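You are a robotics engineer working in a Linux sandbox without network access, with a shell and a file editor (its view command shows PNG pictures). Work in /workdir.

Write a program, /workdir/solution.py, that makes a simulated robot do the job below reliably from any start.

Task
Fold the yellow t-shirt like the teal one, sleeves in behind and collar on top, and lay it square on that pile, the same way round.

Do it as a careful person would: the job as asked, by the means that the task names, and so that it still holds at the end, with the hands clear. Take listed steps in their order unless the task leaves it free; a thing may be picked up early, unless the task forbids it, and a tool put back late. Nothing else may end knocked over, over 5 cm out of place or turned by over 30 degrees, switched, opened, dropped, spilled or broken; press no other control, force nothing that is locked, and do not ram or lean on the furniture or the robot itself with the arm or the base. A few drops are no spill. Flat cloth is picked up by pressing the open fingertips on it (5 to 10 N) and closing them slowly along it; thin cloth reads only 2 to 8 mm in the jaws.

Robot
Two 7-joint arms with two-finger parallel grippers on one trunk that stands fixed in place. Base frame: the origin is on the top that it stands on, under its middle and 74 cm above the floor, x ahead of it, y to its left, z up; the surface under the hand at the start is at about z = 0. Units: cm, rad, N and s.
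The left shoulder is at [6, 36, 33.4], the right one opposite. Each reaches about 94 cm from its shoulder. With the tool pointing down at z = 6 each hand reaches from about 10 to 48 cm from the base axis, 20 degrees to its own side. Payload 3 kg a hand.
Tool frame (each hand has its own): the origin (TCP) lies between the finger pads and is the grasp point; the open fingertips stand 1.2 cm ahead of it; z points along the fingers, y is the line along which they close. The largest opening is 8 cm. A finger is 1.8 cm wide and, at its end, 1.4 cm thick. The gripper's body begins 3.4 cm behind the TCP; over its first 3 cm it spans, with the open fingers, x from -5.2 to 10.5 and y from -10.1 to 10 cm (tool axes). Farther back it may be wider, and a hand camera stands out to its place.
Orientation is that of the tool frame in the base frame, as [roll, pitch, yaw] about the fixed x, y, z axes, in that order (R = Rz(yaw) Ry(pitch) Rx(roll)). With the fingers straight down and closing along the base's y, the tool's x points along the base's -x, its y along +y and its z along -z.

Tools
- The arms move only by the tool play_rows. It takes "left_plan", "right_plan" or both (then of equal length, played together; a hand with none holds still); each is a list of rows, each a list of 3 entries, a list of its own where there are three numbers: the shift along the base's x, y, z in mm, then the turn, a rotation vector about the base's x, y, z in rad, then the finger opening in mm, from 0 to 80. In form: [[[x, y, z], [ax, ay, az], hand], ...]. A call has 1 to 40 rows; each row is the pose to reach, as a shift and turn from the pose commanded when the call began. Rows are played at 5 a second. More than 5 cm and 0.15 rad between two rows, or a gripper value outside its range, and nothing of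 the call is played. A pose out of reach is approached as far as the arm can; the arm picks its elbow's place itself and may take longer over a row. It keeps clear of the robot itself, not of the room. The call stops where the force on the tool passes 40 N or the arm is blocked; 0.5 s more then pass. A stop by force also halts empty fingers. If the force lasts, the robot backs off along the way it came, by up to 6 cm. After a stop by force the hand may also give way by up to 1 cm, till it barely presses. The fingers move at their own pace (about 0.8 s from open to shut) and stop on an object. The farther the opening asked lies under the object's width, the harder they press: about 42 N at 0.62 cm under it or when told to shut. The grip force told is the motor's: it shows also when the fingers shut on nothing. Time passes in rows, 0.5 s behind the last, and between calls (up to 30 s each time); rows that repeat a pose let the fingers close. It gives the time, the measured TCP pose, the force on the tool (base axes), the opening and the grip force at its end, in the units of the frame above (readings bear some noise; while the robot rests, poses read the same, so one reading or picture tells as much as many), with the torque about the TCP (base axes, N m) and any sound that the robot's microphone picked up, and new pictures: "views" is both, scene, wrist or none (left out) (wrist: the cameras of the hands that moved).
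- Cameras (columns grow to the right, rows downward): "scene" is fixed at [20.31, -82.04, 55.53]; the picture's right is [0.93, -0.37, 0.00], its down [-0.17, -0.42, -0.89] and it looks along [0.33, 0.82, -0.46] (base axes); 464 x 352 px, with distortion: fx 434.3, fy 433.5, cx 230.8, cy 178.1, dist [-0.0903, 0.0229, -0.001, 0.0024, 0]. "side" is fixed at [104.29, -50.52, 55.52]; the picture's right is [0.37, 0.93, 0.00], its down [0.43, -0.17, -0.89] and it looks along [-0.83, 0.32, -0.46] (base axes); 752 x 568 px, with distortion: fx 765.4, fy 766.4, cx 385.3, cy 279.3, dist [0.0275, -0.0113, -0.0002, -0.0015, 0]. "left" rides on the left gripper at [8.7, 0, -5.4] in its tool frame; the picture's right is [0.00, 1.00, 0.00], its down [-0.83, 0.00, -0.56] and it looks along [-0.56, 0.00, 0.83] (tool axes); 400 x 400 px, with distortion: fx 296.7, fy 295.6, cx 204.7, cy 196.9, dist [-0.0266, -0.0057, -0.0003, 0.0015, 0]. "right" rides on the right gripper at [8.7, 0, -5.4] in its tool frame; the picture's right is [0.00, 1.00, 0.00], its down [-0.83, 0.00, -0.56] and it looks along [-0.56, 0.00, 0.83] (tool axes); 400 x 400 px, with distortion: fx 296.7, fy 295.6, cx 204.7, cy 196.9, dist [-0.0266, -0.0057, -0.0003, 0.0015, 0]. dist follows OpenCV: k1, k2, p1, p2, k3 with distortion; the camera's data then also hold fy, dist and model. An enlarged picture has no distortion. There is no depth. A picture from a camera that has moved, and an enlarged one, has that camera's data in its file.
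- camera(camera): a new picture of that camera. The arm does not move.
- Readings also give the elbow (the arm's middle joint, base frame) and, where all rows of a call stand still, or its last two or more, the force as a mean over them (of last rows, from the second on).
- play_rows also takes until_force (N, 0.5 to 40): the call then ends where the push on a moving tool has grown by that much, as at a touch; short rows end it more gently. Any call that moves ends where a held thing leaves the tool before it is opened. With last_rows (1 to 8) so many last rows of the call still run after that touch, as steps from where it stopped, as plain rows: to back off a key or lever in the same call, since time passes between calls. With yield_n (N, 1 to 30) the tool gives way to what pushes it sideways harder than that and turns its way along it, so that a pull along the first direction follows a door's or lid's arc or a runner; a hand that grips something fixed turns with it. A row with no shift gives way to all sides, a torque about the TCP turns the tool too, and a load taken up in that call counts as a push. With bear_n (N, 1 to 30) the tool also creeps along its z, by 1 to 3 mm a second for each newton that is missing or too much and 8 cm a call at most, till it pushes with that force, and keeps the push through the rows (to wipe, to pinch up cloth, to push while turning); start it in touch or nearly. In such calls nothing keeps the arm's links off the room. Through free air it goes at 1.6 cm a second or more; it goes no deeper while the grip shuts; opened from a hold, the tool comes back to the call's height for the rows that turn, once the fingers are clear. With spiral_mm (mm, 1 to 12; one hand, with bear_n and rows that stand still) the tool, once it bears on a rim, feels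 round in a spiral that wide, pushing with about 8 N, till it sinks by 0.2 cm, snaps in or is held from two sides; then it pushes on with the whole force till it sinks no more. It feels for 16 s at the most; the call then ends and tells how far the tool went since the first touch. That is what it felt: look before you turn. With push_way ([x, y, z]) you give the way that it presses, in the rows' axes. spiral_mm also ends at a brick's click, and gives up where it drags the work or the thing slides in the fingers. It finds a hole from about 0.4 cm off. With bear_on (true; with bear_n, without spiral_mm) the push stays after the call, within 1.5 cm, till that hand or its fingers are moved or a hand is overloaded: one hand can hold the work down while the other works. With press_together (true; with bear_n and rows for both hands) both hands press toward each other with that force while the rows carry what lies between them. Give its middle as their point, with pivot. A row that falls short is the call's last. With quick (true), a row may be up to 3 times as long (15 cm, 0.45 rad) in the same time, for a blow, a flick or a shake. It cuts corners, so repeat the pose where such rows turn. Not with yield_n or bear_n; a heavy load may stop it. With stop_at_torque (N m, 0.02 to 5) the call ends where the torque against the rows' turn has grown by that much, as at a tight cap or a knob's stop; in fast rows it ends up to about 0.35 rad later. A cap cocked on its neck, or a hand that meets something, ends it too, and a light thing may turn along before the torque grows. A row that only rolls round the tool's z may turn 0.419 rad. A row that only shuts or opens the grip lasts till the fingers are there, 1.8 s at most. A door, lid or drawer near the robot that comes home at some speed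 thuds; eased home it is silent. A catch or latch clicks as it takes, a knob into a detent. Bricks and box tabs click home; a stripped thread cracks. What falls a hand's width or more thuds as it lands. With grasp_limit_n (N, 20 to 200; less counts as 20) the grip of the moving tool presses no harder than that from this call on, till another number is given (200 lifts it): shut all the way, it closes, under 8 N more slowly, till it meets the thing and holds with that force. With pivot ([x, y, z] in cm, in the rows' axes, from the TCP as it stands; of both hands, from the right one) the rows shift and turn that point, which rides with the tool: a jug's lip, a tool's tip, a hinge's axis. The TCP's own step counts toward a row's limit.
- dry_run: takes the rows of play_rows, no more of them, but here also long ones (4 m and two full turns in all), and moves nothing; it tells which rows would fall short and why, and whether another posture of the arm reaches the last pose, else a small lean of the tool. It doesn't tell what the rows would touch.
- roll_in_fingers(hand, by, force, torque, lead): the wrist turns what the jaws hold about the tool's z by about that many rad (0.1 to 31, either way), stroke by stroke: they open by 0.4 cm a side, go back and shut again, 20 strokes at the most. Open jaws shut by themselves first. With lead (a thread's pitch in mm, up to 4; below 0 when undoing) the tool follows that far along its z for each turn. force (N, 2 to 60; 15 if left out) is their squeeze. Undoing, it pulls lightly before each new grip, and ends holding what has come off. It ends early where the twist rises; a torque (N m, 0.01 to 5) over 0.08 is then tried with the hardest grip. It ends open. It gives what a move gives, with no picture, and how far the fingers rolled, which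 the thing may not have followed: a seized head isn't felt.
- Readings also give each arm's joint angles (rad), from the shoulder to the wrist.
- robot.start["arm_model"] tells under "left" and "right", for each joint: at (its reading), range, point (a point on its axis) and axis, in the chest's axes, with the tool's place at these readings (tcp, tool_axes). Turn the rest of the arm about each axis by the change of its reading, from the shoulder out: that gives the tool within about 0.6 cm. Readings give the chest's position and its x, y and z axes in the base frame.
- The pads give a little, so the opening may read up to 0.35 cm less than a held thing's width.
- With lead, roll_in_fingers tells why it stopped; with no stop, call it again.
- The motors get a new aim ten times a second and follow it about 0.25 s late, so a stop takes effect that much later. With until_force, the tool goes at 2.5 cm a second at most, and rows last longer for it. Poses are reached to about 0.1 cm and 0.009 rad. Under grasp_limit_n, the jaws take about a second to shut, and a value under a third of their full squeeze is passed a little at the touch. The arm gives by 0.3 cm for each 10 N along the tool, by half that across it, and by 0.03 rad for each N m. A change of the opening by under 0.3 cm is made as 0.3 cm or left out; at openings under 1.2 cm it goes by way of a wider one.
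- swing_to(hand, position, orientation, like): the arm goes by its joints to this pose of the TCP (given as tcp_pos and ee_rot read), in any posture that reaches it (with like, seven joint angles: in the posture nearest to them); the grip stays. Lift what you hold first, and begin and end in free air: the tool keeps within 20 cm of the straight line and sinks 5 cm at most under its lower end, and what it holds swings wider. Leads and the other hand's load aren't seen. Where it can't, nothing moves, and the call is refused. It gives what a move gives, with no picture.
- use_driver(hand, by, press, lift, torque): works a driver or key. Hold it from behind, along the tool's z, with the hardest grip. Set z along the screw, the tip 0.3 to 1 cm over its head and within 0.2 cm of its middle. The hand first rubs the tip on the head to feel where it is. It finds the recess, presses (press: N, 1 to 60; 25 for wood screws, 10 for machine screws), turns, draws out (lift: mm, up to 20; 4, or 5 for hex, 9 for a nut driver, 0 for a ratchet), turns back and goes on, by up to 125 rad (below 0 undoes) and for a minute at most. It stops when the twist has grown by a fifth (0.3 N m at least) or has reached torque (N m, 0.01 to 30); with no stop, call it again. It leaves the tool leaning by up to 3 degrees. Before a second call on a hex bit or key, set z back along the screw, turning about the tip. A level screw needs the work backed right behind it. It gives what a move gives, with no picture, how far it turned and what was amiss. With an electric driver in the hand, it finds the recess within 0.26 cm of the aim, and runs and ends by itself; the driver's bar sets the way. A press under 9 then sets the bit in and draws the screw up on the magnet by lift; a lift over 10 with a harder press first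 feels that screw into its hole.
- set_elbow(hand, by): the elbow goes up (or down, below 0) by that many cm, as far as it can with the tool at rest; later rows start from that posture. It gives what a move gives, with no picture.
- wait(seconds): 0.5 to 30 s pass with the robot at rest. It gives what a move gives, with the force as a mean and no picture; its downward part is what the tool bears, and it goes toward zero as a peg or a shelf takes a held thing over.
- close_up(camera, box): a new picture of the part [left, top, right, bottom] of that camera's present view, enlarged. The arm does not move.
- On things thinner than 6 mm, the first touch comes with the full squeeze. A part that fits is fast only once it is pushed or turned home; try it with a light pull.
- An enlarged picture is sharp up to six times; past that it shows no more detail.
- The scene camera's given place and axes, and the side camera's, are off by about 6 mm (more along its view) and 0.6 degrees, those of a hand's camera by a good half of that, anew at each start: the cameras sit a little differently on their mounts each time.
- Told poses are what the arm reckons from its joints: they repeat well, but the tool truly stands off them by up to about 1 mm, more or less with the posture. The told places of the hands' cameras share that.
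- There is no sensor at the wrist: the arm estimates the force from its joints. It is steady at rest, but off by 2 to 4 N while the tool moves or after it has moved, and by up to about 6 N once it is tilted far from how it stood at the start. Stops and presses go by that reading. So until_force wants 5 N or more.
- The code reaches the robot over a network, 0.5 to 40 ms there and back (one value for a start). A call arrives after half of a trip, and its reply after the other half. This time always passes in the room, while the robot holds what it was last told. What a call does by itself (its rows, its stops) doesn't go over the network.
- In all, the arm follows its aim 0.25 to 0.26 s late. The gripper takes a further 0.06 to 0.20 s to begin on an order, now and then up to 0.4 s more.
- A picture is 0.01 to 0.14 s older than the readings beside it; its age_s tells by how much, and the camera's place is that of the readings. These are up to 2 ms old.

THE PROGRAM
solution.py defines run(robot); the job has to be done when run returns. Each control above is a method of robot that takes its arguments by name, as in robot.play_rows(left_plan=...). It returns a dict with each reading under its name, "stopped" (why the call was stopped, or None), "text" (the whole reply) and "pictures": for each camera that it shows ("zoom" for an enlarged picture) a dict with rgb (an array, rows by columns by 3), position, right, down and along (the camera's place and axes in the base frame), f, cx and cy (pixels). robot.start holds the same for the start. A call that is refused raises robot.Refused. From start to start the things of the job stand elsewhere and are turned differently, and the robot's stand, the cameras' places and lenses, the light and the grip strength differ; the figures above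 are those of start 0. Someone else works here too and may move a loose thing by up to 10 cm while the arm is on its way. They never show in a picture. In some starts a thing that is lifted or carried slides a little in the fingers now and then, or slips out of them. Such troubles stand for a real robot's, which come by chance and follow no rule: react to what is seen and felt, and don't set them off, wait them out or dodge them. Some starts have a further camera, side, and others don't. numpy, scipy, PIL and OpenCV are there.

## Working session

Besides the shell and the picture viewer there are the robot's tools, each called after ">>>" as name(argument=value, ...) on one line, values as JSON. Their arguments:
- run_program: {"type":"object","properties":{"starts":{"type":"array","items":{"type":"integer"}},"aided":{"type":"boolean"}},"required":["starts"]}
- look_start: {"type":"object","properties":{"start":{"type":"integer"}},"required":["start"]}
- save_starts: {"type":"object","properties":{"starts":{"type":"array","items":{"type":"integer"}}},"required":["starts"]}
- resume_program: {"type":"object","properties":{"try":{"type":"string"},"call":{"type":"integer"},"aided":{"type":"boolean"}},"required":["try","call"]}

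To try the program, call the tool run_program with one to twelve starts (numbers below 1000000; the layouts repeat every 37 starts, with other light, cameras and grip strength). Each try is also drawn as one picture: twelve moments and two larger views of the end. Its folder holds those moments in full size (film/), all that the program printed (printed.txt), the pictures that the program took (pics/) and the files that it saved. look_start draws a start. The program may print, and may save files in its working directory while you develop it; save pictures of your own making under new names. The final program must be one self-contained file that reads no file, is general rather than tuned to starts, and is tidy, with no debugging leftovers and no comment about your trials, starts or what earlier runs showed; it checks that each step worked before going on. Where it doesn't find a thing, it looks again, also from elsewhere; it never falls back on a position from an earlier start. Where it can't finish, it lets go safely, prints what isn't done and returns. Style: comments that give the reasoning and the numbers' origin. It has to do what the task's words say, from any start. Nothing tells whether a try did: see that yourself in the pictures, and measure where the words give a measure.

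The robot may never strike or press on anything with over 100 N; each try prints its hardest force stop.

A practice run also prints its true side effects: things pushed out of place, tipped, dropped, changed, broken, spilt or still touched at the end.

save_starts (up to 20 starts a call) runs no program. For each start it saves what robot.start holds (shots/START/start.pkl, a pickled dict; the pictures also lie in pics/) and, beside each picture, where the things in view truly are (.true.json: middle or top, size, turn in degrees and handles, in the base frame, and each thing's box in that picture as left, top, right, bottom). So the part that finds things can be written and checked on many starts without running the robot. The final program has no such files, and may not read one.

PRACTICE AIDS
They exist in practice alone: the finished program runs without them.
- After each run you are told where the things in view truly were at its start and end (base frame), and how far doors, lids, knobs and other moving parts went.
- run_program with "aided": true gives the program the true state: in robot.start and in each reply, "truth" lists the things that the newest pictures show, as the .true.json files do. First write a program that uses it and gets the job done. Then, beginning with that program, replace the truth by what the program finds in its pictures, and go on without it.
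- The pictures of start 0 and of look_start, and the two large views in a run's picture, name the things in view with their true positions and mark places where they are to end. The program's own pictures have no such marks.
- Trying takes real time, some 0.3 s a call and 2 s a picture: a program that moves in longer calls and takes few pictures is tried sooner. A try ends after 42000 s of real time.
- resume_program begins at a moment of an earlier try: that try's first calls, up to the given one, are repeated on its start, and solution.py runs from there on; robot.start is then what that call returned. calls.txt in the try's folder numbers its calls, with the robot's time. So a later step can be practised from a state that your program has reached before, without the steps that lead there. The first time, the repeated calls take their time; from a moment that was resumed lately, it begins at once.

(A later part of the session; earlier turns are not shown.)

```bash
cd /workdir; cat dev/a_core.py dev/b_arms.py
```

```text
"""Fold the yellow t-shirt like the teal one and lay it square on that pile.

Two-finger grippers cannot smooth cloth, but cloth that hangs from a taut edge smooths itself. So nearly every
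step is a lay: pinch two points, lift the shirt clear, and draw it down onto the table along a slope.

  open    Lift the heap by one tip, pinch the tip that trails, and lay the shirt out wide between them. Then lay
          it by its hem corners or by its shoulders until it is face up with one side flat.
  side    Pinch the two ends of that side's fold line and lay the shirt face down: the side ends up on its back.
  strip   Fold the other side and its sleeve onto the back.
  packet  Fold the hem up to the shoulders.
  landed  Lift the packet by its fold and lay it on the pile, which turns it over: collar on top, sleeves behind.
  home    If the pile was slid aside, to clear the table or to bring it within reach of both hands, slide it back.

The hand cameras measure the shirt after every step. A step that went wrong is repeated, or the shirt is opened
again. Units are cm, rad, N and s in the base frame. Costs are plain numbers: below 1 is easy, above 5 is doubtful.
"""
import collections
import itertools
import re

import cv2
import numpy as np
from scipy import ndimage, optimize
from scipy.spatial.transform import Rotation

HANDS = ('left', 'right')
OTHER = {'left': 'right', 'right': 'left'}
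SIDE = {'left': 1, 'right': -1}
# From the robot's data: the shoulders' places, and the hand camera's place and tilt (atan(0.56 / 0.83)) on the tool.
BASE = {'left': np.array([6.0, 36.0]), 'right': np.array([6.0, -36.0])}
CAMERA_AT = np.array([8.7, 0.0, -5.4])
CAMERA_SLANT = 0.594
# Red : green : blue of the table top in neutral light; it serves as the grey card.
TABLE_TINT = np.array([0.78, 1, 0.78])


def unit(angle):
    return np.stack([np.cos(angle), np.sin(angle)], -1)


def bearing(v):
    return np.arctan2(v[..., 1], v[..., 0])


def wrap(angle):
    return (angle + np.pi) % (2 * np.pi) - np.pi


def length(v):
    return np.linalg.norm(v, axis=-1)


def direction(v):
    return v / (length(v)[..., None] + 1e-9)


# ---------------------------------------------------------------------------------------------------------------------
# Pictures
# ---------------------------------------------------------------------------------------------------------------------

def project(pic, points):
    """Pixel column and row of points, by OpenCV's lens model; -99 for points behind or far beside the view."""
    d = points - np.asarray(pic['position'])
    depth = d @ np.asarray(pic['along'])
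    ahead = depth > 1
    depth = np.where(ahead, depth, 1)
    x, y = d @ np.asarray(pic['right']) / depth, d @ np.asarray(pic['down']) / depth
    r2 = x * x + y * y
    k1, k2, p1, p2, k3 = pic.get('dist', np.zeros(5))
    radial = 1 + r2 * (k1 + r2 * (k2 + r2 * k3))
    u = pic['f'] * (x * radial + 2 * p1 * x * y + p2 * (r2 + 2 * x * x)) + pic['cx']
    v = pic.get('fy', pic['f']) * (y * radial + p1 * (r2 + 2 * y * y) + 2 * p2 * x * y) + pic['cy']
    good = ahead & (r2 < 1.5)  # The picture's corner is at about 0.9; far beyond it the polynomial folds back.
    return np.where(good, u, -99).astype(np.float32), np.where(good, v, -99).astype(np.float32)


def hsv(rgb):
    """Hue in degrees, saturation and value from 0 to 1, with the grain blurred away."""
    return cv2.split(cv2.cvtColor(cv2.GaussianBlur(rgb, (0, 0), 0.8).astype(np.float32) / 255, cv2.COLOR_RGB2HSV))


# Hue and saturation hardly change in shadow, so the tests rest on them. The bands lie round the things' own hues
# (yellow 50, table 120, teal 175 degrees) and leave room for what remains of a camera's colour cast.
def is_yellow(rgb):
    h, s, v = hsv(rgb)
    return (h > 33) & (h < 66) & (s > 0.48) & (v > 0.08)


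def is_teal(rgb):
    h, s, v = hsv(rgb)
    return (h > 164) & (h < 200) & (s > 0.33) & (v > 0.12)


def is_table(rgb):
    h, s, v = hsv(rgb)
    return (h > 62) & (h < 152) & (s > 0.1) & (s < 0.5) & (v > 0.1)


def balanced(pic, gains):
    return dict(pic, rgb=(pic['rgb'] * gains).round().astype(np.uint8))


def colour_gains(pic, table_points):
    """Channel gains that undo the colour cast: first from points known to be table, then from all that looks like it."""
    u, v = project(pic, table_points)
    seen = (np.minimum(u, v) > 0) & (u < pic['rgb'].shape[1]) & (v < pic['rgb'].shape[0])
    samples, gains = pic['rgb'][v[seen].astype(int), u[seen].astype(int)], np.ones(3)
    for _ in range(2):
        if len(samples) > 40:
            gains = TABLE_TINT / np.median((samples + 1.0) / (samples[:, 1:2] + 1.0), axis=0)
            gains /= gains.max()
        samples = pic['rgb'][is_table(balanced(pic, gains)['rgb'])]
    return gains


class Grid:
    """A square map of the table. There is no depth, so pictures are read onto it at a known height."""

    def __init__(self, centre, half, step):
        self.step = step
        self.origin = np.asarray(centre[:2], float) - half
        self.n = int(2 * half / step)
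        self.xy = self.origin + step * np.moveaxis(np.indices((self.n, self.n)), 0, -1)

    def sample(self, pic, image, z, outside=0):
        u, v = project(pic, np.dstack([self.xy, np.full((self.n, self.n), z)]))
        return cv2.remap(image.astype(np.float32), u, v, cv2.INTER_LINEAR, borderValue=outside)

    def read(self, field, xy):
        index = np.moveaxis((xy - self.origin) / self.step, -1, 0)
        return ndimage.map_coordinates(field, index.reshape(2, -1), order=1, mode='nearest').reshape(xy.shape[:-1])


def largest(mask):
    labels, count = ndimage.label(mask)
    if not count:
        return mask
    return labels == 1 + np.argmax(np.bincount(labels.ravel())[1:])


def find_table(pics):
    """The table's four outward directions, and the distance of its edge from the origin along each.

    Table and cloth vote for a cell, the brown floor against it, and anything else (the robot may hide the table)
    mildly against it. The table is the rectangle with the most votes.
    """
    grid = Grid((25, 0), 95, 1.0)
    score = np.zeros((grid.n, grid.n))
    for pic in pics:
        rgb = pic['rgb']
        top = is_table(rgb) | is_yellow(rgb) | is_teal(rgb)
        h, s, v = hsv(rgb)
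        vote = np.where(top, 1.0, np.where((s > 0.1) & (h < 45), -1.0, -0.3))
        score += grid.sample(pic, vote, 0.0)
    score = np.clip(score, -1, 1)
    seen = score != 0
    xy, score = grid.xy[seen], score[seen]
    best = (-np.inf,)
    for angle in np.radians(np.arange(0, 90)):
        ways = unit(angle + np.arange(4) * np.pi / 2)
        along = np.rint(xy @ ways.T).astype(int)
        edges = np.full(4, 30)
        for k in list(range(4)) * 3:  # Each edge in turn goes to its best place, given the other three.
            inside = (np.delete(along, k, 1) <= np.delete(edges, k)).all(1)
            gain = np.cumsum(np.bincount(along[inside, k].clip(0), score[inside]))
            edges[k] = np.argmax(gain)
        if gain.max() > best[0]:
            best = (gain.max(), ways, edges.astype(float))
    return best[1], best[2]


# ---------------------------------------------------------------------------------------------------------------------
# Poses and motion
#
# A pose is [x, y, z, yaw, lean x, lean y, opening in mm]. Yaw is the bearing of the line across the fingers' closing
# line, away from the hand camera; it is not wrapped, so it also tells how far the wrist is wound. Lean is the way
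# and the angle by which the fingers point off the vertical. A stop is a dict of poses by hand, with an optional speed.
# ---------------------------------------------------------------------------------------------------------------------

def pose(xy, z, yaw, lean=(0, 0), grip=0):
    return np.array([xy[0], xy[1], z, yaw, lean[0], lean[1], grip], float)


def changed(p, z=None, grip=None):
    p = np.array(p, float)
    p[2] = p[2] if z is None else z
    p[6] = p[6] if grip is None else grip
    return p


def attitude(p):
    tip = np.stack([p[..., 5], -p[..., 4], 0 * p[..., 4]], -1)
    return Rotation.from_rotvec(tip) * Rotation.from_euler('z', p[..., 3]) * Rotation.from_euler('y', np.pi)


def shifted(p, by):
    return p + np.pad(by, (0, 7 - len(by)))


def backed(p, by, grip=None):
    """The pose drawn back along the fingers."""
    return changed(shifted(p, attitude(p).apply([0, 0, -by])), grip=grip)


def middle_yaw(hand, xy):
    """The yaw that puts the last joint in the middle of its range, which lies at -0.785 rad in arm_model."""
    return bearing(xy[..., :2] - BASE[hand]) - SIDE[hand] * 0.785


def camera_pose(at, target, yaw=None):
    """The pose that puts the hand camera at a place and aims it at a point of the table."""
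    d = np.append(target, 0) - at
    yaw = bearing(d) if yaw is None else yaw
    p = pose(at, at[2], yaw, direction(d[:2]) * np.arctan2(length(d[:2]), -d[2]) - CAMERA_SLANT * unit(yaw), 80)
    return shifted(p, -attitude(p).apply(CAMERA_AT))


class Arms:
    """Turns poses and stops into the robot's calls, and keeps its latest reading."""

    def __init__(self, robot):
        self.robot = robot
        self.reading = robot.start
        self.grip = {h: 10 * min(self.width(h), 8.0) for h in HANDS}

    def width(self, hand):
        return self.reading[hand + '_width']

    def now(self, hand):
        place = np.array(self.reading[hand + '_tcp_pos'])
        turn = Rotation.from_euler('xyz', self.reading[hand + '_ee_rot'])
        z = turn.apply([0, 0, 1])
        lean = direction(z[:2]) * np.arctan2(length(z[:2]), -z[2])
        x = (Rotation.from_rotvec([-lean[1], lean[0], 0]) * turn).apply([-1, 0, 0])
        middle = middle_yaw(hand, place)
        return pose(place, place[2], middle + wrap(bearing(x) - middle), lean, self.grip[hand])

    def steps(self, stops):
        """One pose a row through the stops, and the row at which each stop is reached.

        At 5 rows a second, 23 cm/s and 0.13 rad a row stay under the limits of 5 cm and 0.15 rad.
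        """
        at = {h: self.now(h) for h in HANDS if any(h in stop for stop in stops)}
        steps, ends = [], []
        for stop in stops:
            goal = {h: stop.get(h, at[h]) for h in at}
            count = max(max(5 * length(goal[h][:3] - at[h][:3]) / stop.get('speed', 23),
                            length(goal[h][3:6] - at[h][3:6]) / 0.13) for h in at)
            for t in np.linspace(0, 1, 1 + max(1, int(np.ceil(count - 1e-6))))[1:]:
                steps.append({h: changed(at[h] + t * (goal[h] - at[h]), grip=goal[h][6]) for h in at})
            at = goal
            ends.append(len(steps) - 1)
        return steps, ends

    def plans(self, steps):
        """The steps as rows for play_rows; past half a turn the rotation vector goes on growing instead of flipping."""
        plans = {}
        for hand in steps[0]:
            start, path = self.now(hand), np.array([step[hand] for step in steps])
            turns = (attitude(path) * attitude(start).inv()).as_rotvec()
            for before, turn in zip(turns, turns[1:]):
                other_way = turn - 2 * np.pi * direction(turn)
                if length(other_way - before) < length(turn - before):
                    turn[:] = other_way
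            plans[hand + '_plan'] = [[(10 * (p - start)[:3]).tolist(), turn.tolist(), float(p[6])]
                                     for p, turn in zip(path, turns)]
        return plans

    def move(self, *stops, views='none', **options):
        """Go through the stops, 40 rows or 2.5 rad a call at most. False if the arms were stopped or fell short.

        A row that falls short ends its call. Hanging cloth forgives 3 cm, so up to three such misses are passed over.
        """
        steps, misses = self.steps(stops)[0], 0
        while steps:
            turned = [max(length(step[h][3:6] - steps[0][h][3:6]) for h in step) for step in steps[:40]]
            count = int(np.argmax(np.append(turned, 9) > 2.5))
            self.reading = self.robot.play_rows(**self.plans(steps[:count]),
                                                views=views if count == len(steps) else 'none', **options)
            short = re.search(r'as far as the arm can: row (\d+)', self.reading['text'])
            done = int(short[1]) if short else count
            last, steps = steps[done - 1], steps[done:]
            self.grip.update({h: p[6] for h, p in last.items()})
            LOG.call(self, last, done, options)
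            misses += bool(short)
            if self.reading['stopped'] or misses > 3:
                return False
            if short and max(length(self.now(h)[:3] - p[:3]) for h, p in last.items()) > 3:
                return False
            if short and steps:
                steps = self.steps(steps)[0]
        return True

    def first_miss(self, stops):
        """By dry_run: the hands that would fall short and the stop that they would be heading for, or None."""
        steps, ends = self.steps(stops)
        keep = np.union1d(ends, np.linspace(0, len(steps) - 1, 40 - len(stops)).round().astype(int))
        try:
            text = self.robot.dry_run(**self.plans([steps[i] for i in keep]))['text']
        except self.robot.Refused:
            LOG('   refused')
            return list(steps[0]), len(stops) - 1
        misses = sorted((int(row), hand) for hand, row in re.findall(r'(left|right) hand would fall short: row (\d+)', text))
        if not misses:
            return None
        row, hand = misses[0]
        LOG('   dry', hand, 'stop', int(np.searchsorted(ends, keep[row - 1])), 'of', len(stops), steps[keep[row - 1]][hand][:6].round(1), re.findall(r'\(row \d+: ([^;]*; [^;]*)', text)[:1])
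        return [hand], int(np.searchsorted(ends, keep[row - 1]))

    def swing(self, hand, p):
        """Go by the joints, into the elbow-up posture that the plans reckon with. False if the arm did not get there."""
        if length(p[:3] - self.now(hand)[:3]) < 0.5 and length(p[3:6] - self.now(hand)[3:6]) < 0.03:
            return True
        try:
            self.reading = self.robot.swing_to(hand=hand, position=p[:3].tolist(),
                                               orientation=attitude(p).as_euler('xyz').tolist(), like=posture(hand, p))
        except self.robot.Refused:
            LOG('   swing refused', hand, p[:6].round(1))
            return False
        LOG.call(self, {hand: p}, 'swing', '')
        return not self.reading['stopped']

    def picture(self, camera):
        return self.robot.camera(camera=camera)['pictures'][camera]
```

```bash
cd /workdir; cat dev/c_plan.py
```

```text
# ---------------------------------------------------------------------------------------------------------------------
# Planning for two arms
#
# dry_run has the last word on a path but is too slow to search with. A model of the arms as chains of spheres rates
# thousands of choices at once, and dry_run checks the best.
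# ---------------------------------------------------------------------------------------------------------------------

# The spheres' radii, in the order of links(): column (3), shoulder housing, upper arm (3), forearm (4), wrist housing,
# flange (2), gripper body (3), camera, fingers.
RADII = np.array([9, 8, 8, 7.5, 7, 6.5, 6.5, 6, 6, 7, 7, 5, 6, 5, 4, 5.3, 4, 3, 2.5], np.float32)
SHOULDER_JOINT, ELBOW, WRIST, FLANGE = 2, 6, 10, 12
# The arm picks its own elbow, which shifts the wrist, so that gets 1.5 cm more towards the other arm.
GIRTHS = RADII + 1.5 * np.isin(np.arange(len(RADII)), (WRIST - 1, WRIST, FLANGE)).astype(np.float32)
# The lower face of the gripper's body and the open fingertips in tool axes, from the robot's data.
BODY = np.array([(x, y, -3.4) for x in (-3.2, 3.2) for y in (-10, -5, 0, 5, 10)] + [(10.5, 0, -4)])
FINGERTIPS = np.array([(0, y, 1.2) for y in (-3.3, 0, 3.3)])
# Cloth leaves freedom in how a hand is held: a twist off the nominal yaw, kept through a whole step, and a lean at each
# stop, as (along the yaw, away from the shoulder). A pinch leans only along the yaw, so that both fingertips touch.
TWISTS = (0, -0.5, 0.5, -1.0, 1.0, -1.57, 1.57)
PINCH_LEANS = ((0, 0), (0.12, 0), (0.22, 0), (0.32, 0), (0.42, 0), (-0.15, 0), (-0.3, 0), (-0.42, 0), (-0.55, 0))
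AIR_LEANS = ((0, 0), (0, 0.3), (0, 0.55), (0, -0.3), (0, -0.55), (-0.3, 0), (0.25, 0), (0.42, 0), (0.25, -0.3))
# An idle hand waits high up on its own side, at one of three bearings.
PARKED = {h: np.array([pose(BASE[h] + 32 * unit(SIDE[h] * out), 42, SIDE[h] * (out - 0.8), grip=80)
                       for out in (0.3, 0.9, 1.4)]) for h in HANDS}
# The pile of folded shirts measures 18.9 x 22.9 x 4.2 cm.
PILE_HALF = np.array([9.45, 11.45])
PILE_TOP = 4.2


def tool_axes(p):
    return attitude(p.reshape(-1, 7)).as_matrix().reshape(*p.shape[:-1], 3, 3)


def links(hand, p):
    """The spheres' centres for poses with the elbow up, and the span from shoulder to wrist.

    The lengths are those between the joints of arm_model: shoulder height 33.4, upper arm 32.66, forearm 39.28,
    wrist to the last axis 8.8, and from there to the TCP 20.7.
    """
    x, y, z = np.moveaxis(tool_axes(p), -1, 0)
    tcp, shoulder = p[..., :3], np.append(BASE[hand], 33.4)
    flange = tcp - 20.7 * z
    out = direction((flange - shoulder) * [1, 1, 0])
    wrist = flange - 8.8 * direction(out - z * (out * z).sum(-1, keepdims=True))
    span, way = length(wrist - shoulder)[..., None], direction(wrist - shoulder)
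    along = (32.66 ** 2 - 39.28 ** 2 + span ** 2) / (2 * span)
    up = [0, 0, 1] * (way * out).sum(-1, keepdims=True) - out * way[..., 2:]
    elbow = shoulder + along * way + np.sqrt((32.66 ** 2 - along ** 2).clip(0)) * direction(up)
    leftward = np.cross([0, 0, 1], out)
    spheres = ([shoulder * [1, 1, t] + 0 * tcp for t in (0.25, 0.6, 1)] + [shoulder - 6.5 * SIDE[hand] * leftward]
               + [shoulder + t * (elbow - shoulder) for t in (0.33, 0.67, 1)]
               + [elbow + t * (wrist - elbow) for t in (0.25, 0.5, 0.75, 1)] + [wrist + 7.5 * leftward]
               + [flange, flange + 8 * z] + [tcp - 7 * z + t * y for t in (-6.5, 0, 6.5)] + [tcp - 6 * z + 8 * x, tcp - z])
    return np.stack(spheres, -2).astype(np.float32), span[..., 0]


def posture(hand, p):
    """Rough joint angles for a pose. The elbow's 8.25 cm offset bends the two links by 0.255 and 0.212 rad."""
    shoulder, elbow, wrist = links(hand, p)[0][[SHOULDER_JOINT, ELBOW, WRIST]]
    out = bearing(wrist - shoulder)
    upper, fore = (np.arctan2(link[:2] @ unit(out), link[2]) for link in (elbow - shoulder, wrist - elbow))
    joints = [-SIDE[hand] * out, upper - 0.255, 0, fore - upper + 0.467, 0,
              np.pi - 0.212 - fore - p[4:6] @ unit(out), SIDE[hand] * (p[3] - out)]
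    return [float(q) for q in joints]


def gaps(a, b, first=0):
    """The least gap between two arms' spheres, counting from the sphere `first` out to the fingers."""
    apart = length(a[..., first:, None, :] - b[..., None, first:, :])
    return (apart - GIRTHS[first:, None] - GIRTHS[first:]).min((-1, -2))


def worry(margin):
    """A margin in cm as a cost: 1 with none, 0.1 with 3 cm, and rising steeply where it is negative."""
    return np.exp(-np.maximum(margin, -8) / 1.2)


def off_box(frame, half, xy):
    """The distance from a rectangle, negative inside it."""
    beyond = abs(frame.local(xy[..., :2])) - half
    return length(beyond.clip(0)) + beyond.max(-1).clip(max=0)


class Room:
    """The table, the robot's feet and the pile, with the places that have been worked out for this pile."""

    def __init__(self, ways, edges, pile):
        self.ways, self.edges, self.pile = ways, edges, pile
        self.docks, self.sites, self.pile_for_sites = [], {}, pile

    def with_pile(self, pile):
        return Room(self.ways, self.edges, pile)

    def inside_edge(self, xy):
        return (self.edges - xy @ self.ways.T).min(-1)

    def off_pile(self, xy):
        return off_box(self.pile, PILE_HALF, xy)

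    def off_robot(self, xy):
        """The distance from the foot of the middle post (radius 5.5) and of the two arms (9)."""
        return np.minimum.reduce([length(xy) - 5.5] + [length(xy - BASE[h]) - 9 for h in HANDS])

    def free(self, xy):
        return np.minimum.reduce([self.inside_edge(xy), self.off_pile(xy), self.off_robot(xy)])

    def footing(self, xy):
        """The room for a pinch, which needs level ground: the table or the pile's top, but not the rim of either."""
        return np.minimum(abs(self.off_pile(xy)) - 0.5, np.minimum(self.inside_edge(xy) - 1, self.off_robot(xy)))

    def height(self, xy):
        """The ground under cloth, which slopes down from the pile's rim over about 2 cm."""
        return PILE_TOP * np.clip(0.75 - self.off_pile(xy) / 2, 0, 1)

    def spot(self, xy):
        """The TCP with the fingertips, 1.2 cm ahead of it, on cloth 0.3 cm thick."""
        return np.append(xy, 1.5 + PILE_TOP * (self.off_pile(xy) < 0))

    def over_pile(self, track):
        """The track with its low points raised where they come within 5 cm of the pile."""
        lift = PILE_TOP * np.clip(2.5 - self.off_pile(track) / 2, 0, 1) * (track[:, 2] < 12)
        return track + np.outer(lift, [0, 0, 1])

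    def headroom(self, poses):
        """How far the gripper's body stays off the table and the pile, and its fingertips off the pile's side."""
        axes = np.swapaxes(tool_axes(poses), -1, -2)
        body, tips = (poses[..., None, :3] + points @ axes for points in (BODY, FINGERTIPS))
        return np.minimum.reduce([body[..., 2].min(-1) - 0.5,
                                  np.maximum(body[..., 2] - PILE_TOP, self.off_pile(body) - 0.5).min(-1),
                                  np.maximum(tips[..., 2] - PILE_TOP + 1.5, self.off_pile(tips) - 0.8).min(-1)])

    def arm_cost(self, hand, poses):
        """The spheres of poses, and their cost for one arm on its own."""
        spheres, span = links(hand, poses)
        from_column = length(spheres[..., FLANGE:, None, :] - spheres[..., None, :3, :]) - RADII[FLANGE:, None] - RADII[:3]
        margins = [1.5 * (span - 22), 1.5 * (71.4 - span),  # The elbow fully bent, and straight.
                   10 * (2.86 - abs(poses[..., 3] - middle_yaw(hand, poses))),  # The last joint's range.
                   (length(spheres[..., :2]) - RADII).min(-1) - 1.5,  # The middle post.
                   from_column.min((-1, -2)) + 0.5,
                   length(spheres[..., FLANGE, :] - np.append(BASE[OTHER[hand]], 33.4)) - 18,  # The other shoulder.
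                   3 * self.headroom(poses)]
        return spheres, worry(np.array(margins)).sum(0)


def choices(hand, track, twists, first_leans, leans):
    """All poses for a track of (x, y, z, yaw), indexed by stop, twist and lean."""
    yaw = np.unwrap(track[:, 3])[:, None] + twists
    yaw -= 2 * np.pi * np.rint((yaw - middle_yaw(hand, track)[:, None]).mean(0) / (2 * np.pi))
    leans = np.array([first_leans] + [leans] * (len(track) - 1))[:, None]
    poses = np.zeros((*yaw.shape, leans.shape[2], 7))
    poses[..., :track.shape[1]] = track[:, None, None]
    poses[..., 3] = yaw[..., None]
    poses[..., 4:6] += unit(poses[..., 3]) * leans[..., :1] + direction(poses[..., :2] - BASE[hand]) * leans[..., 1:]
    # The fingertips, 1.2 cm ahead of the TCP, stay on the track; a forward lean may take them a little into the cloth.
    poses[..., :2] += 1.2 * (unit(poses[..., 3]) * leans[..., :1].clip(0) - poses[..., 4:6])
    return poses


class Plan:
    """The best twists and leans for the hands' tracks, as `stops` and their `cost`. A hand without a track is parked.

    `pinching` names the hands that begin with a pinch, `cost` is a cost to add, and `note` rides along for the caller.
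    """

    def __init__(self, room, tracks, pinching=HANDS, cost=0.0, note=None, twists=TWISTS[:5], twist_cost=0.15, leans=None):
        self.room, self.moving, self.pinching, self.extra, self.note = room, list(tracks), pinching, cost, note
        self.poses, self.costs, spheres = {}, {}, {}
        for h in HANDS:
            if h in tracks:
                air = leans or AIR_LEANS
                self.poses[h] = choices(h, np.asarray(tracks[h], float), twists,
                                        leans or (PINCH_LEANS if h in pinching else air), air)
                liking = twist_cost * np.abs(twists)[:, None] + 0.2 * length(self.poses[h][..., 4:6])
            else:
                self.poses[h], liking = PARKED[h][None, :, None], 0.02 * np.arange(3)[:, None]
            spheres[h], cost = room.arm_cost(h, self.poses[h])
            if h in tracks and h in pinching:  # A pinch must also be open to approach, and holds best when upright.
                above = self.poses[h][0].copy()
                above[..., :3] -= 12 * tool_axes(above)[..., 2]
                cost[0] = np.maximum(cost[0], room.arm_cost(h, above)[1]) + 0.8 * length(above[..., 4:6])
            self.costs[h] = cost + liking
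        # The cost of the arms meeting, for each stop and each pair of choices; a matrix product keeps it quick.
        a, b = (spheres[h].reshape(len(spheres[h]), -1, 3) for h in HANDS)
        apart = np.sqrt(abs((a * a).sum(-1)[:, :, None] + (b * b).sum(-1)[:, None] - 2 * a @ b.transpose(0, 2, 1)))
        apart = apart.reshape(-1, *spheres['left'].shape[1:4], *spheres['right'].shape[1:4])
        self.meeting = worry(((apart - GIRTHS[:, None, None, None]).min(3) - GIRTHS).min(-1))
        self.choose()

    def choose(self):
        """Pick the pair of twists by their mean and their worst stop, then the best leans stop by stop."""
        total = self.meeting + self.costs['left'][..., None, None] + self.costs['right'][:, None, None]
        each = total.min((2, 4))
        overall = (each.mean(0) + each.max(0)) / 2
        twists = np.unravel_index(overall.argmin(), overall.shape)
        self.cost, self.stops = self.extra + overall.min(), []
        for k, table in enumerate(total[:, twists[0], :, twists[1]]):
            leans = np.unravel_index(table.argmin(), table.shape)
            self.stops.append({h: self.poses[h][k % len(self.poses[h]), twist, lean]
                               for h, twist, lean in zip(HANDS, twists, leans)})

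    def shun(self, hand, poses, weights):
        """Make the poses round some that the arm cannot take dearer (one twist or lean step wide), and choose again."""
        for p, weight in zip(poses, weights):
            d = self.poses[hand] - p
            nearness = np.exp(-(length(d[..., :3]) / 3.5) ** 2 - (d[..., 3] / 0.5) ** 2 - (length(d[..., 4:6]) / 0.2) ** 2)
            self.costs[hand] += weight * nearness
        self.choose()


def reach_cost(points):
    """A much cheaper rating than Plan, from the two hands' places alone, to thin out a search."""
    cost = 0
    for hand in HANDS:
        xy, z, other = points[hand][..., :2], points[hand][..., 2], points[OTHER[hand]][..., :2]
        radius, way = length(xy - BASE[hand]), direction(xy - BASE[hand])
        farthest = 11 + np.sqrt(72 ** 2 - (z - 12.7) ** 2)  # The straight arm, with the wrist's offset and a slight lean.
        cost = (cost + worry(radius - 20) + worry(farthest - radius)
                + worry(length(xy) - 14) + worry(length(xy - BASE[OTHER[hand]]) - 19))
        for thing, gap in ((other, 8), (np.zeros(2), 8)):  # The arm must pass the other hand and the post on its own side.
            aside = -SIDE[hand] * (way[..., 0] * (thing - xy)[..., 1] - way[..., 1] * (thing - xy)[..., 0])
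            passed = ((thing - xy) * way).sum(-1) < 0
            cost = cost + worry(np.where(passed, aside, length(thing - xy)) / 2 - gap / 2).clip(max=8)
    return cost
```

```bash
cd /workdir; cat dev/d_shirt.py
```

```text
# ---------------------------------------------------------------------------------------------------------------------
# The shirt, the tracks that lay it, and where on the table to do so
#
# The shirt's frame has its origin at the top of the collar, y pointing out of the neck and x towards one sleeve.
# ---------------------------------------------------------------------------------------------------------------------

# One half of the shirt's outline as it lies flat: collar, shoulder, cuff, armpit, hem.
HALF_OUTLINE = np.array([(0, -1.3), (3, -1.1), (4.3, -0.7), (5.15, -0.15), (6.3, -1), (13.8, -4), (19.5, -7.2),
                         (25.1, -11.4), (19.9, -19.1), (16.3, -18), (16.3, -43), (0, -43)])
# The fold line's x at the hem and at the shoulder. Twice 8.9, with the roll of the folds, is the pile's width; the
# strip tapers by 1 cm a side so that its hem end stays hidden when it is folded in half.
FOLDS = (7.9, 8.9)
# Places to pinch, about a finger's width inside the edge. Cloth bends 1.2 to 1.4 cm beside the fingers, so the pinches
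# for a fold stand that far beyond its line.
SHOULDER = np.array([FOLDS[1] + 1.2, -3.8])
HEM_FOLD = np.array([FOLDS[0] + 1.4, -41.6])
CUFF = np.array([23.2, -11.7])
HEM_CORNER = np.array([15.0, -41.7])
PACKET_GRIP = np.array([FOLDS[1] - 0.8, -20])
CHORD = SHOULDER[1] - HEM_FOLD[1]
# A pinch gathers some cloth, so the hands draw apart by this much to keep an edge, or a folded edge, taut.
STRETCH = 0.7
SPREAD = 0.6
# A twisted hand also twists the cloth's edge. That does little harm in opening, but it stays in a fold.
FOLD_TWIST_COST = 0.9
CARRY_TWIST_COST = 1.1
# The half fold and the landing decide how neat the result is, so their costs count double.
CARE = 2
# A pile this near to where it is wanted is not worth a push.
NEAR_ENOUGH = 5.5


def fold_line(y):
    return np.interp(y, (-43, -4), FOLDS)


class Frame:
    """A frame on the table with its y along `angle`; sign -1 mirrors it. Calling it gives points in the base frame."""

    def __init__(self, origin, angle, sign=1):
        self.origin, self.angle, self.sign = np.asarray(origin, float), angle, sign
        self.axes = np.array([sign * unit(angle - np.pi / 2), unit(angle)])

    def __call__(self, points):
        points = np.array(points, float)
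        points[..., :2] = self.origin + points[..., :2] @ self.axes
        return points

    def local(self, xy):
        return (xy - self.origin) @ self.axes.T


def patch(xs, ys):
    return np.array([(x, y) for x in xs for y in ys], float)


def mirrored(half):
    return np.vstack([half, half[::-1] * [-1, 1]])


def along_edges(polygon, step=0.5):
    walked = np.r_[0, np.cumsum(length(np.diff(polygon, axis=0)))]
    return np.stack([np.interp(np.linspace(0, walked[-1], int(walked[-1] / step) + 2), walked, c) for c in polygon.T], -1)


# The outline of a folded shirt about its middle, with the collar towards +y.
PILE_OUTLINE = along_edges(mirrored(np.array([(0, 10.3), (3, 10.5), (5, 11.1), (6.6, 9.9), (8.7, 9.1), (9.2, 8), (9, -2),
                                              (8.7, -9), (7.7, -10.7), (0, -11.4)])))


def pair(hand, a, b):
    """Tracks by hand: a for this hand, b for the other."""
    return dict(zip((hand, OTHER[hand]), np.broadcast_arrays(np.asarray(a, float), np.asarray(b, float))))


def either_way(a, b):
    return [(0, pair(hand, a, b)) for hand in HANDS]


def on_table(points):
    return np.c_[points, [1.5] * len(points)][:, None]


def placed(frame, tracks):
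    return {h: frame(track) for h, track in tracks.items()}


def facing(tracks):
    """Add the yaws: the hands face each other, so that the held edge runs flat out of one pinch into the other."""
    return {h: np.c_[tracks[h], bearing(tracks[OTHER[h]] - tracks[h])] for h in HANDS}


def swept(tracks):
    """Points that the cloth between the hands passes over."""
    ends = along_edges(np.hstack([track[:, :2] for track in tracks.values()]), 7)
    return np.linspace(ends[:, :2], ends[:, 2:], 7).reshape(-1, 2)


def trail(end, way, hang, drag):
    """The track that lays cloth `hang` long, moving along `way` to `end`.

    It starts with the cloth 5 cm clear and comes down at about 45 degrees, which pays the cloth out as fast as it
    lands. It goes `drag` further than that needs, so that the table's friction draws out what has landed.
    """
    rows = np.array([(hang + drag, hang + 5), ((hang + drag) / 2 - 1.5, hang / 2 + 1), (5, 6.5), (0, 2.7)])
    return np.c_[end - rows[:, :1] * way, rows[:, 1]]


def side_tracks(drag, chord=CHORD):
    """Lay the shirt by one side's fold line, from which its far cuff hangs 35 cm.

    The pinched points end up on the back, inside the fold: `aim` allows for that, and for the strip's taper.
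    """
    aim = Frame((-0.8, 1.5), np.pi / 2 - 0.07)
    return [aim(trail(SHOULDER - [0, down], (1, 0), 35, drag)) for down in (0, chord)]


def with_sweep(track, by):
    return np.vstack([track, track[-1] + by])


def end_tracks(kind, half, drag):
    """Lay the shirt by its shoulders or its hem. The opening fingers sweep on past the hem, to brush its corners out."""
    if kind == 'shoulders':
        return [trail((x, -4.6), (0, 1), 39, drag) for x in (half, -half)]
    return [with_sweep(trail((x, HEM_CORNER[1]), (0, -1), 42, drag), (0, -3.5, -0.5)) for x in (half, -half)]


def arc(start, end, z, end_z):
    """The track that folds a flap over. It is flatter than a half circle, so that it does not lift the fold."""
    start, end = np.asarray(start, float), np.asarray(end, float)
    radius = max(length(end - start) / 2, 2)
    return np.array([(*(start + t * (end - start)), z + t * (end_z - z) + up * radius)
                     for t, up in ((0, 0), (0.17, 0.55), (0.5, 0.85), (0.83, 0.52), (1, 0))])


def carried(grips, tracks):
    """The tracks with the way to them put in front: the pinch, then four stops that rise first and then travel.

    The line between the hands turns at a fixed length, by the way round that does not cross the arms.
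    """
    t = np.array([0.08, 0.35, 0.7, 1])
    start, end = np.array([grips[h] for h in HANDS]), np.array([tracks[h][0] for h in HANDS])
    across = [(left - right)[:2] for left, right in (start, end)]
    turns = [np.pi / 2 + wrap(bearing(d) - np.pi / 2) for d in across]
    half = min(length(start[0] - start[1]), length(across[1])) / 2 * unit(turns[0] + t * (turns[1] - turns[0]))
    middle = (np.outer(1 - t, start.mean(0)) + np.outer(t, end.mean(0)))[:, :2]
    z = np.maximum(end[0, 2] * np.array([0.42, 0.8, 1, 1]), start[:, 2].max())
    return {h: np.vstack([grips[h], np.c_[middle + SIDE[h] * half, z], tracks[h]]) for h in HANDS}


def corner_hand(room):
    """The hand for the packet's +x corner, which lands on the pile's -x side."""
    return 'right' if room.pile.axes[0, 1] > 0 else 'left'


def landing(room, xs=(-PACKET_GRIP[0], PACKET_GRIP[0]), hang=20):
    """The tracks that lay the packet on the pile, collar end first, dragging it 8 cm to draw its top layer smooth.

    The hands stop 1.35 cm early, as the held fold rolls on when it is let go; the aim is turned by 0.03 rad against
    the way in which the packet settles.
    """
    drag = 8
    rows = np.array([(hang + drag + 1, hang + 5), (hang + drag, hang - 0.5), (8.5, hang / 2 + 1.5), (2.5, 6), (0, 2.7)])
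    rows += [1.35 - hang / 2, PILE_TOP]
    aim = Frame(room.pile.origin, room.pile.angle - 0.03)
    return pair(corner_hand(room), *(aim(np.c_[[x] * len(rows), rows]) for x in xs))


# Ways to hold a hand against the pile's side, as low as the fingertips can go without touching the table. The first
# three lean ahead, which keeps the gripper's body off a packet on top. Open fingers push at two points and keep the
# pile straight; shut ones can also lean sideways, which holds the wrist off the arm's own column.
Stance = collections.namedtuple('Stance', 'twist ahead sideways z opening')
PUSH_STANCES = [Stance(0, 0.45, 0, 1.75, 80), Stance(0, 0.45, 0.28, 2.05, 0), Stance(0, 0.45, -0.28, 2.05, 0),
                Stance(0, 0, 0, 2.3, 80), Stance(np.pi, 0, 0, 2.3, 80), Stance(np.pi, 0.25, 0, 1.9, 80)]


def push_plans(room, goal, loaded):
    """Plans that slide the pile to a goal by the side that faces away from it, with the finger's face (0.7 cm) on it."""
    by = room.pile.local(goal.origin)
    outward = -np.sign(by) * (abs(by) == abs(by).max())
    across = outward[::-1] * [-1, 1]
    bare, plans = room.with_pile(Frame((999, 0), 0)), []
    for hand, stance in itertools.product(HANDS, PUSH_STANCES[:3] if loaded else PUSH_STANCES):
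        if max(length(frame.origin - BASE[hand]) for frame in (room.pile, goal)) > 85:
            continue
        lean = (stance.sideways * across - stance.ahead * outward) @ goal.axes
        # Places along the side, with their costs. A single point of contact has to aim through the pile's middle, or
        # it turns the pile; it leaves that line only as a last resort, to get further from the column.
        if stance.opening:
            asides = dict.fromkeys((0, -2.5, 2.5) if outward[0] else (0,), 0)
        else:
            way = np.sign(stance.sideways)
            asides = {way + np.clip(-20 * direction(by) @ across, -5, 5): 0.5, -1.5 * way: 16.5}
        for aside, cost in asides.items():
            face = outward * (PILE_HALF + 0.7) + aside * across
            points = [room.pile(face + 2.3 * outward), *np.linspace(room.pile(face), goal(face), 4)]
            track = [pose(point, stance.z, bearing(outward @ goal.axes), lean, stance.opening) for point in points]
            plans.append(Plan(bare, {hand: track}, [hand], cost + 0.1 * abs(aside) + 0.5 * stance.ahead,
                              twists=(stance.twist,), twist_cost=0, leans=[(0, 0)]))
    return plans


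def push_cost(room, goal, loaded=False):
    """Capped, because the arm model is more cautious near the column than the robot is."""
    distance = length(goal.origin - room.pile.origin)
    return min([plan.cost for plan in push_plans(room, goal, loaded)] + [3.5]) + 0.02 * distance if distance > 1 else 0


def way_of(pile, goal):
    return np.linspace(pile(PILE_OUTLINE[::6]), goal(PILE_OUTLINE[::6]), 20).reshape(-1, 2)


def way_is_clear(room, goal):
    """Whether the pile can slide there, overhanging the table by 3 cm at most and keeping off the robot's feet."""
    way = way_of(room.pile, goal)
    least_gap = min(1, room.off_robot(room.pile(PILE_OUTLINE)).min() - 1.5)
    return room.inside_edge(way).min() > -3 and room.off_robot(way).min() > least_gap


def waiting_rooms(room):
    """The room as it is, then with the pile slid as far to either side as it can easily be pushed there and back."""
    yield room
    for way in (-1, 1):
        for x in range(48, 5, -3):
            goal = Frame(room.pile([way * x, 0]), room.pile.angle)
            if way_is_clear(room, goal) and push_cost(room, goal) + push_cost(room.with_pile(goal), room.pile) < 0.6 + 0.035 * x:
                yield room.with_pile(goal)
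                break


def find_docks(room, home):
    """Places for the pile, with their costs, where both hands can land the packet and one push takes the pile home."""
    docks = []
    for by in [(x, 0) for x in range(-36, 19, 3)] + [(0, y) for y in range(9, 36, 3)]:
        there = room.with_pile(Frame(home(by), home.angle))
        if way_is_clear(room, there.pile):
            cost = CARE * Plan(there, facing(landing(there)), (), twist_cost=0.5).cost
            pushes = push_cost(room, there.pile) + push_cost(there, home, loaded=True) if cost < 6 else 9
            docks.append((cost + pushes, there.pile))
    least = min(cost for cost, _ in docks)
    LOG('docks', [(round(float(cost), 1), home.local(there.origin).round().tolist()) for cost, there in sorted(docks, key=lambda dock: dock[0])[:4]])
    return [(cost - least, dock) for cost, dock in docks if cost < least + 3]


def docking_costs(room, packet):
    """The docks' costs for a packet's outline: the pile must pass it, and leave room for the fingers beside it."""
    costs = []
    for cost, dock in room.docks:
        middle, half = Frame((room.pile.origin + dock.origin) / 2, dock.angle), abs(dock.local(room.pile.origin)) / 2
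        costs.append(cost + worry(off_box(middle, PILE_HALF + half, packet).min(-1) - 1.5)
                     + worry(off_box(dock, PILE_HALF, packet).min(-1) - 3.5))
    return np.array(costs)


def best_dock(room, packet, grips, count=2):
    """The cost and place of the best of the `count` cheapest docks, with the whole carry rated."""
    costs, rated = docking_costs(room, packet), []
    for k in np.argsort(costs)[:count]:
        dock = room.docks[k][1]
        there = room.with_pile(dock) if length(dock.origin - room.pile.origin) > NEAR_ENOUGH else room
        carry = Plan(there, facing(carried(grips, landing(there))), twists=TWISTS[:3], twist_cost=CARRY_TWIST_COST)
        rated.append((costs[k] + CARE * carry.cost, there.pile))
    return min(rated, key=lambda dock: dock[0])


# A way to lay the shirt, in its own frame. `bare` are points of the laid shirt that need bare table, `pinches` those to
# be pinched next, and `loose` those that may droop over an edge. `later` lists the steps that follow, each as
# alternatives of (cost, tracks). Less drag needs less room but smooths less, which `cost` reflects.
Lay = collections.namedtuple('Lay', 'tracks bare pinches loose later cost drag sign packet', defaults=((), 0, 0, 1, ()))
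# A lay at a place on the table; `cost` leaves out the arms' cost of the lay itself, `total` includes it.
Site = collections.namedtuple('Site', 'total cost frame lay')


def cone_lays(hand):
    """Lower the shirt by one tip while drawing it 33 cm on, so that its lowest tip lies flat for the other hand."""
    held = (0, 37, 22)
    tracks = pair(hand, [(0, 4, 51), held, held], [(0, -12, 75), (0, -3, 1.5), (0, 6, 1.5)])
    yield Lay(tracks, patch((-3, 3), (-3, 7)), np.array([(0.0, 2)]), patch((-6, 6), (15, 30)))


def onward(room, kind, grips, share=1.0):
    """A later step that takes the shirt by two grips for a lay of this kind, with the hands either way round."""
    costs = {hand: least_cost(room, kind, [hand]) for hand in HANDS}
    return [(share * min(costs[hand] - min(costs.values()), 8), pair(hand, *on_table(grips))) for hand in HANDS]


def wide_lays(hand, room):
    """Lay the shirt by a cuff (in this hand) and the far hem corner, some 46 cm apart; it hangs 32 cm from that line.

    It lands doubled along the line, with either its shoulders or its hem corners showing. Where the table is narrow,
    the lay may stop `short` and let the held edge slump.
    """
    for drag, short, sign in itertools.product((4, 9, 14), (0, 8), (1, -1)):
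        rows = np.array([(0, short - 32 - drag, 37), (0, short - 15 - drag / 2, 18),
                         (0, min(short - 4, -1), 6 + max(short - 3, 0)), (0, 0, 2.6)])
        shoulders = np.array([(20.4, short - 12.9), (1.6, short - 27.8)])
        hem = np.array([(15, short - 29.5), (-14, short - 29)])
        top = np.array([(17, -21), (10, -27), (-13, -30), (-14, -21), (-8, -12), (8, -12)]) + [0, short]
        yield Lay(pair(hand, rows + [23, 0, 0], rows - [23, 0, 0]), np.array([(-23.0, 0), (-17, -6), (17, -6)]),
                  np.vstack([shoulders, hem]), top, [onward(room, 'shoulders', shoulders[::way], 0.5) for way in (1, -1)],
                  0.06 * (14 - drag) + 0.07 * short, drag, sign)


def side_lays(hand, room):
    """Lay the shirt by a fold line, this hand at the shoulder. Both folds and the packet's pinch follow on that spot."""
    far = np.array([CUFF, HEM_CORNER, SHOULDER]) * [-1, 1]
    flap = pair(hand, *(arc(p, (-2 * fold_line(p[1]) - p[0], p[1]), 1.5, 3)[::2] for p in far[:2]))
    half = either_way(*(arc((x, -41.9), (x, -6), 1.5, 4)[[0, 2, 3, 4]] for x in (FOLDS[0] - 0.6, 0.6 - FOLDS[0])))
    packet = along_edges(mirrored(np.array([(0, 0), (9.5, 0), (9.5, -22.5), (0, -22.5)])), 7)
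    for drag, sign in itertools.product((4, 9, 14), (1, -1)):
        corners = pair(corner_hand(room), *on_table([PACKET_GRIP * [sign, 1], PACKET_GRIP * [-sign, 1]]))
        yield Lay(pair(hand, *side_tracks(drag)), patch((-9, 0, 9), np.linspace(-43, 0, 9)), far,
                  patch([-16.3], np.linspace(-43, -5, 6)), [[(0, flap)], half, [(0, corners)]],
                  0.06 * (14 - drag), drag, sign, packet)


def end_lays(hand, room, kind):
    """Lay the shirt face up by its shoulders or hem, so that the hands can go on to a good site for the side lay."""
    side_sites = {(h, site.frame.sign): site for h in HANDS for site in sites(room, 'side', h)[::-1]}
    grips = np.array([SHOULDER, HEM_FOLD])
    least = min(site.total for site in side_sites.values())
    later = [[(site.total - least, pair(h, *on_table(grips) * [-sign, 1, 1])) for (h, sign), site in side_sites.items()]]
    if kind == 'shoulders':
        later.append(onward(room, 'hem', [HEM_CORNER, HEM_CORNER * [-1, 1]]))
    half, top = (12, -8) if kind == 'shoulders' else (15, -2)
    for drag, cost in ((3, 1.2), (7, 0.4), (11, 0)):
        yield Lay(pair(hand, *end_tracks(kind, half, drag)), patch((-8, 0, 8), np.linspace(-38, top, 7)),
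                  mirrored(np.array([SHOULDER, HALF_OUTLINE[10]])),
                  mirrored(np.array([(16.3, -30), (18, -18), (18, -6), (5, 0)])), later, cost, drag)


def rough_sites(room, lay, angle, spots):
    """A few of the best places for a lay at one angle, rated by the ground under it and by reach_cost."""
    turned = Frame((0, 0), angle, lay.sign)
    if direction(turned(lay.tracks['left'][-1] - lay.tracks['right'][-1])[:2])[1] < -0.45:  # The arms would cross.
        return []
    origins = spots - turned(lay.bare.mean(0))
    cost = lay.cost + worry(room.free(origins[:, None] + turned(lay.bare)).min(1) - 0.5)
    origins, cost = np.c_[origins, 0 * cost][cost < 5, None], cost[cost < 5]
    if not len(cost):
        return []

    def at(points):
        return origins[..., :2] + turned(points)

    def reach(tracks):
        return reach_cost({h: origins + turned(track) for h, track in tracks.items()}).max(1) / 2

    cost += (worry(room.footing(at(lay.pinches)) - 1.5).clip(max=3) + 0.6 * (room.off_pile(at(lay.pinches)) < 0)).sum(1)
    cost += 1.5 * (1 - np.clip(room.free(at(lay.loose)) / 4 + 0.5, 0, 1)).mean(1)
    cost += worry(room.off_robot(at(swept(lay.tracks))).min(1) - 1)
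    ends = at([track[-1, :2] for track in lay.tracks.values()])
    cost += worry(room.inside_edge(ends).min(1) / 2 + 1.5) + worry(room.off_pile(ends).min(1) - 3).clip(max=1.5)
    total = cost + reach(lay.tracks) + sum(np.min([extra + reach(tracks) for extra, tracks in step], 0) for step in lay.later)
    if len(lay.packet):  # For the half fold, two grippers have to fit side by side at the strip's hem.
        hem = at(patch((-FOLDS[0], FOLDS[0]), [-43]))
        cramped = worry(np.minimum(room.off_robot(hem), room.off_pile(hem) + 3).min(1) / 2 - 4.5).clip(max=3)
        cost, total = cost + cramped, total + cramped + docking_costs(room, at(lay.packet)).min(0)
    return [Site(total[i], cost[i], Frame(origins[i, 0, :2], angle, lay.sign), lay) for i in np.argsort(total)[:5:2]]


def rated_site(room, site):
    """The site rated anew with the full arm model, for the lay and for the steps that follow it."""
    _, cost, frame, lay = site

    def arms(tracks, pinching=HANDS):
        twist_cost = FOLD_TWIST_COST if pinching and len(lay.packet) else 0.15
        return Plan(room, facing(placed(frame, tracks)), pinching, twists=TWISTS[:3], twist_cost=twist_cost).cost

    later = [min(extra + arms(tracks) for extra, tracks in step) for step in lay.later]
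    if len(lay.packet):
        grips = {h: track[0] for h, track in placed(frame, lay.later[-1][0][1]).items()}
        later = [later[0], CARE * later[1], best_dock(room, frame(lay.packet), grips)[0]]
    cost += sum(later)
    return Site(cost + arms(lay.tracks, ()), cost, frame, lay)


def sites(room, kind, hand):
    """Sites for a kind of lay, best first, out of every 2 cm and 10 degrees. They are kept till the pile has moved."""
    if length(room.pile.origin - room.pile_for_sites.origin) > 4:
        room.sites, room.pile_for_sites = {}, room.pile
    if (kind, hand) not in room.sites:
        lays = dict(cone=cone_lays(hand), wide=wide_lays(hand, room), side=side_lays(hand, room)).get(kind, end_lays(hand, room, kind))
        spots = patch(np.arange(8, 66, 2.0), np.arange(-44, 45, 2.0))  # All that both hands can reach.
        spots = spots[room.free(spots) > 1]
        found = [site for lay in lays for degrees in range(0, 360, 10) for site in rough_sites(room, lay, np.radians(degrees), spots)]
        found = sorted(found, key=lambda site: site.total)[:dict(cone=10, side=50).get(kind, 20)]
        room.sites[kind, hand] = sorted((rated_site(room, site) for site in found), key=lambda site: site.total)
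        LOG('sites', kind, hand, [round(float(s.total), 1) for s in room.sites[kind, hand][:3]])
    return room.sites[kind, hand]


def least_cost(room, kind, hands=HANDS):
    return min([site.total for hand in hands for site in sites(room, kind, hand)] + [20])
```

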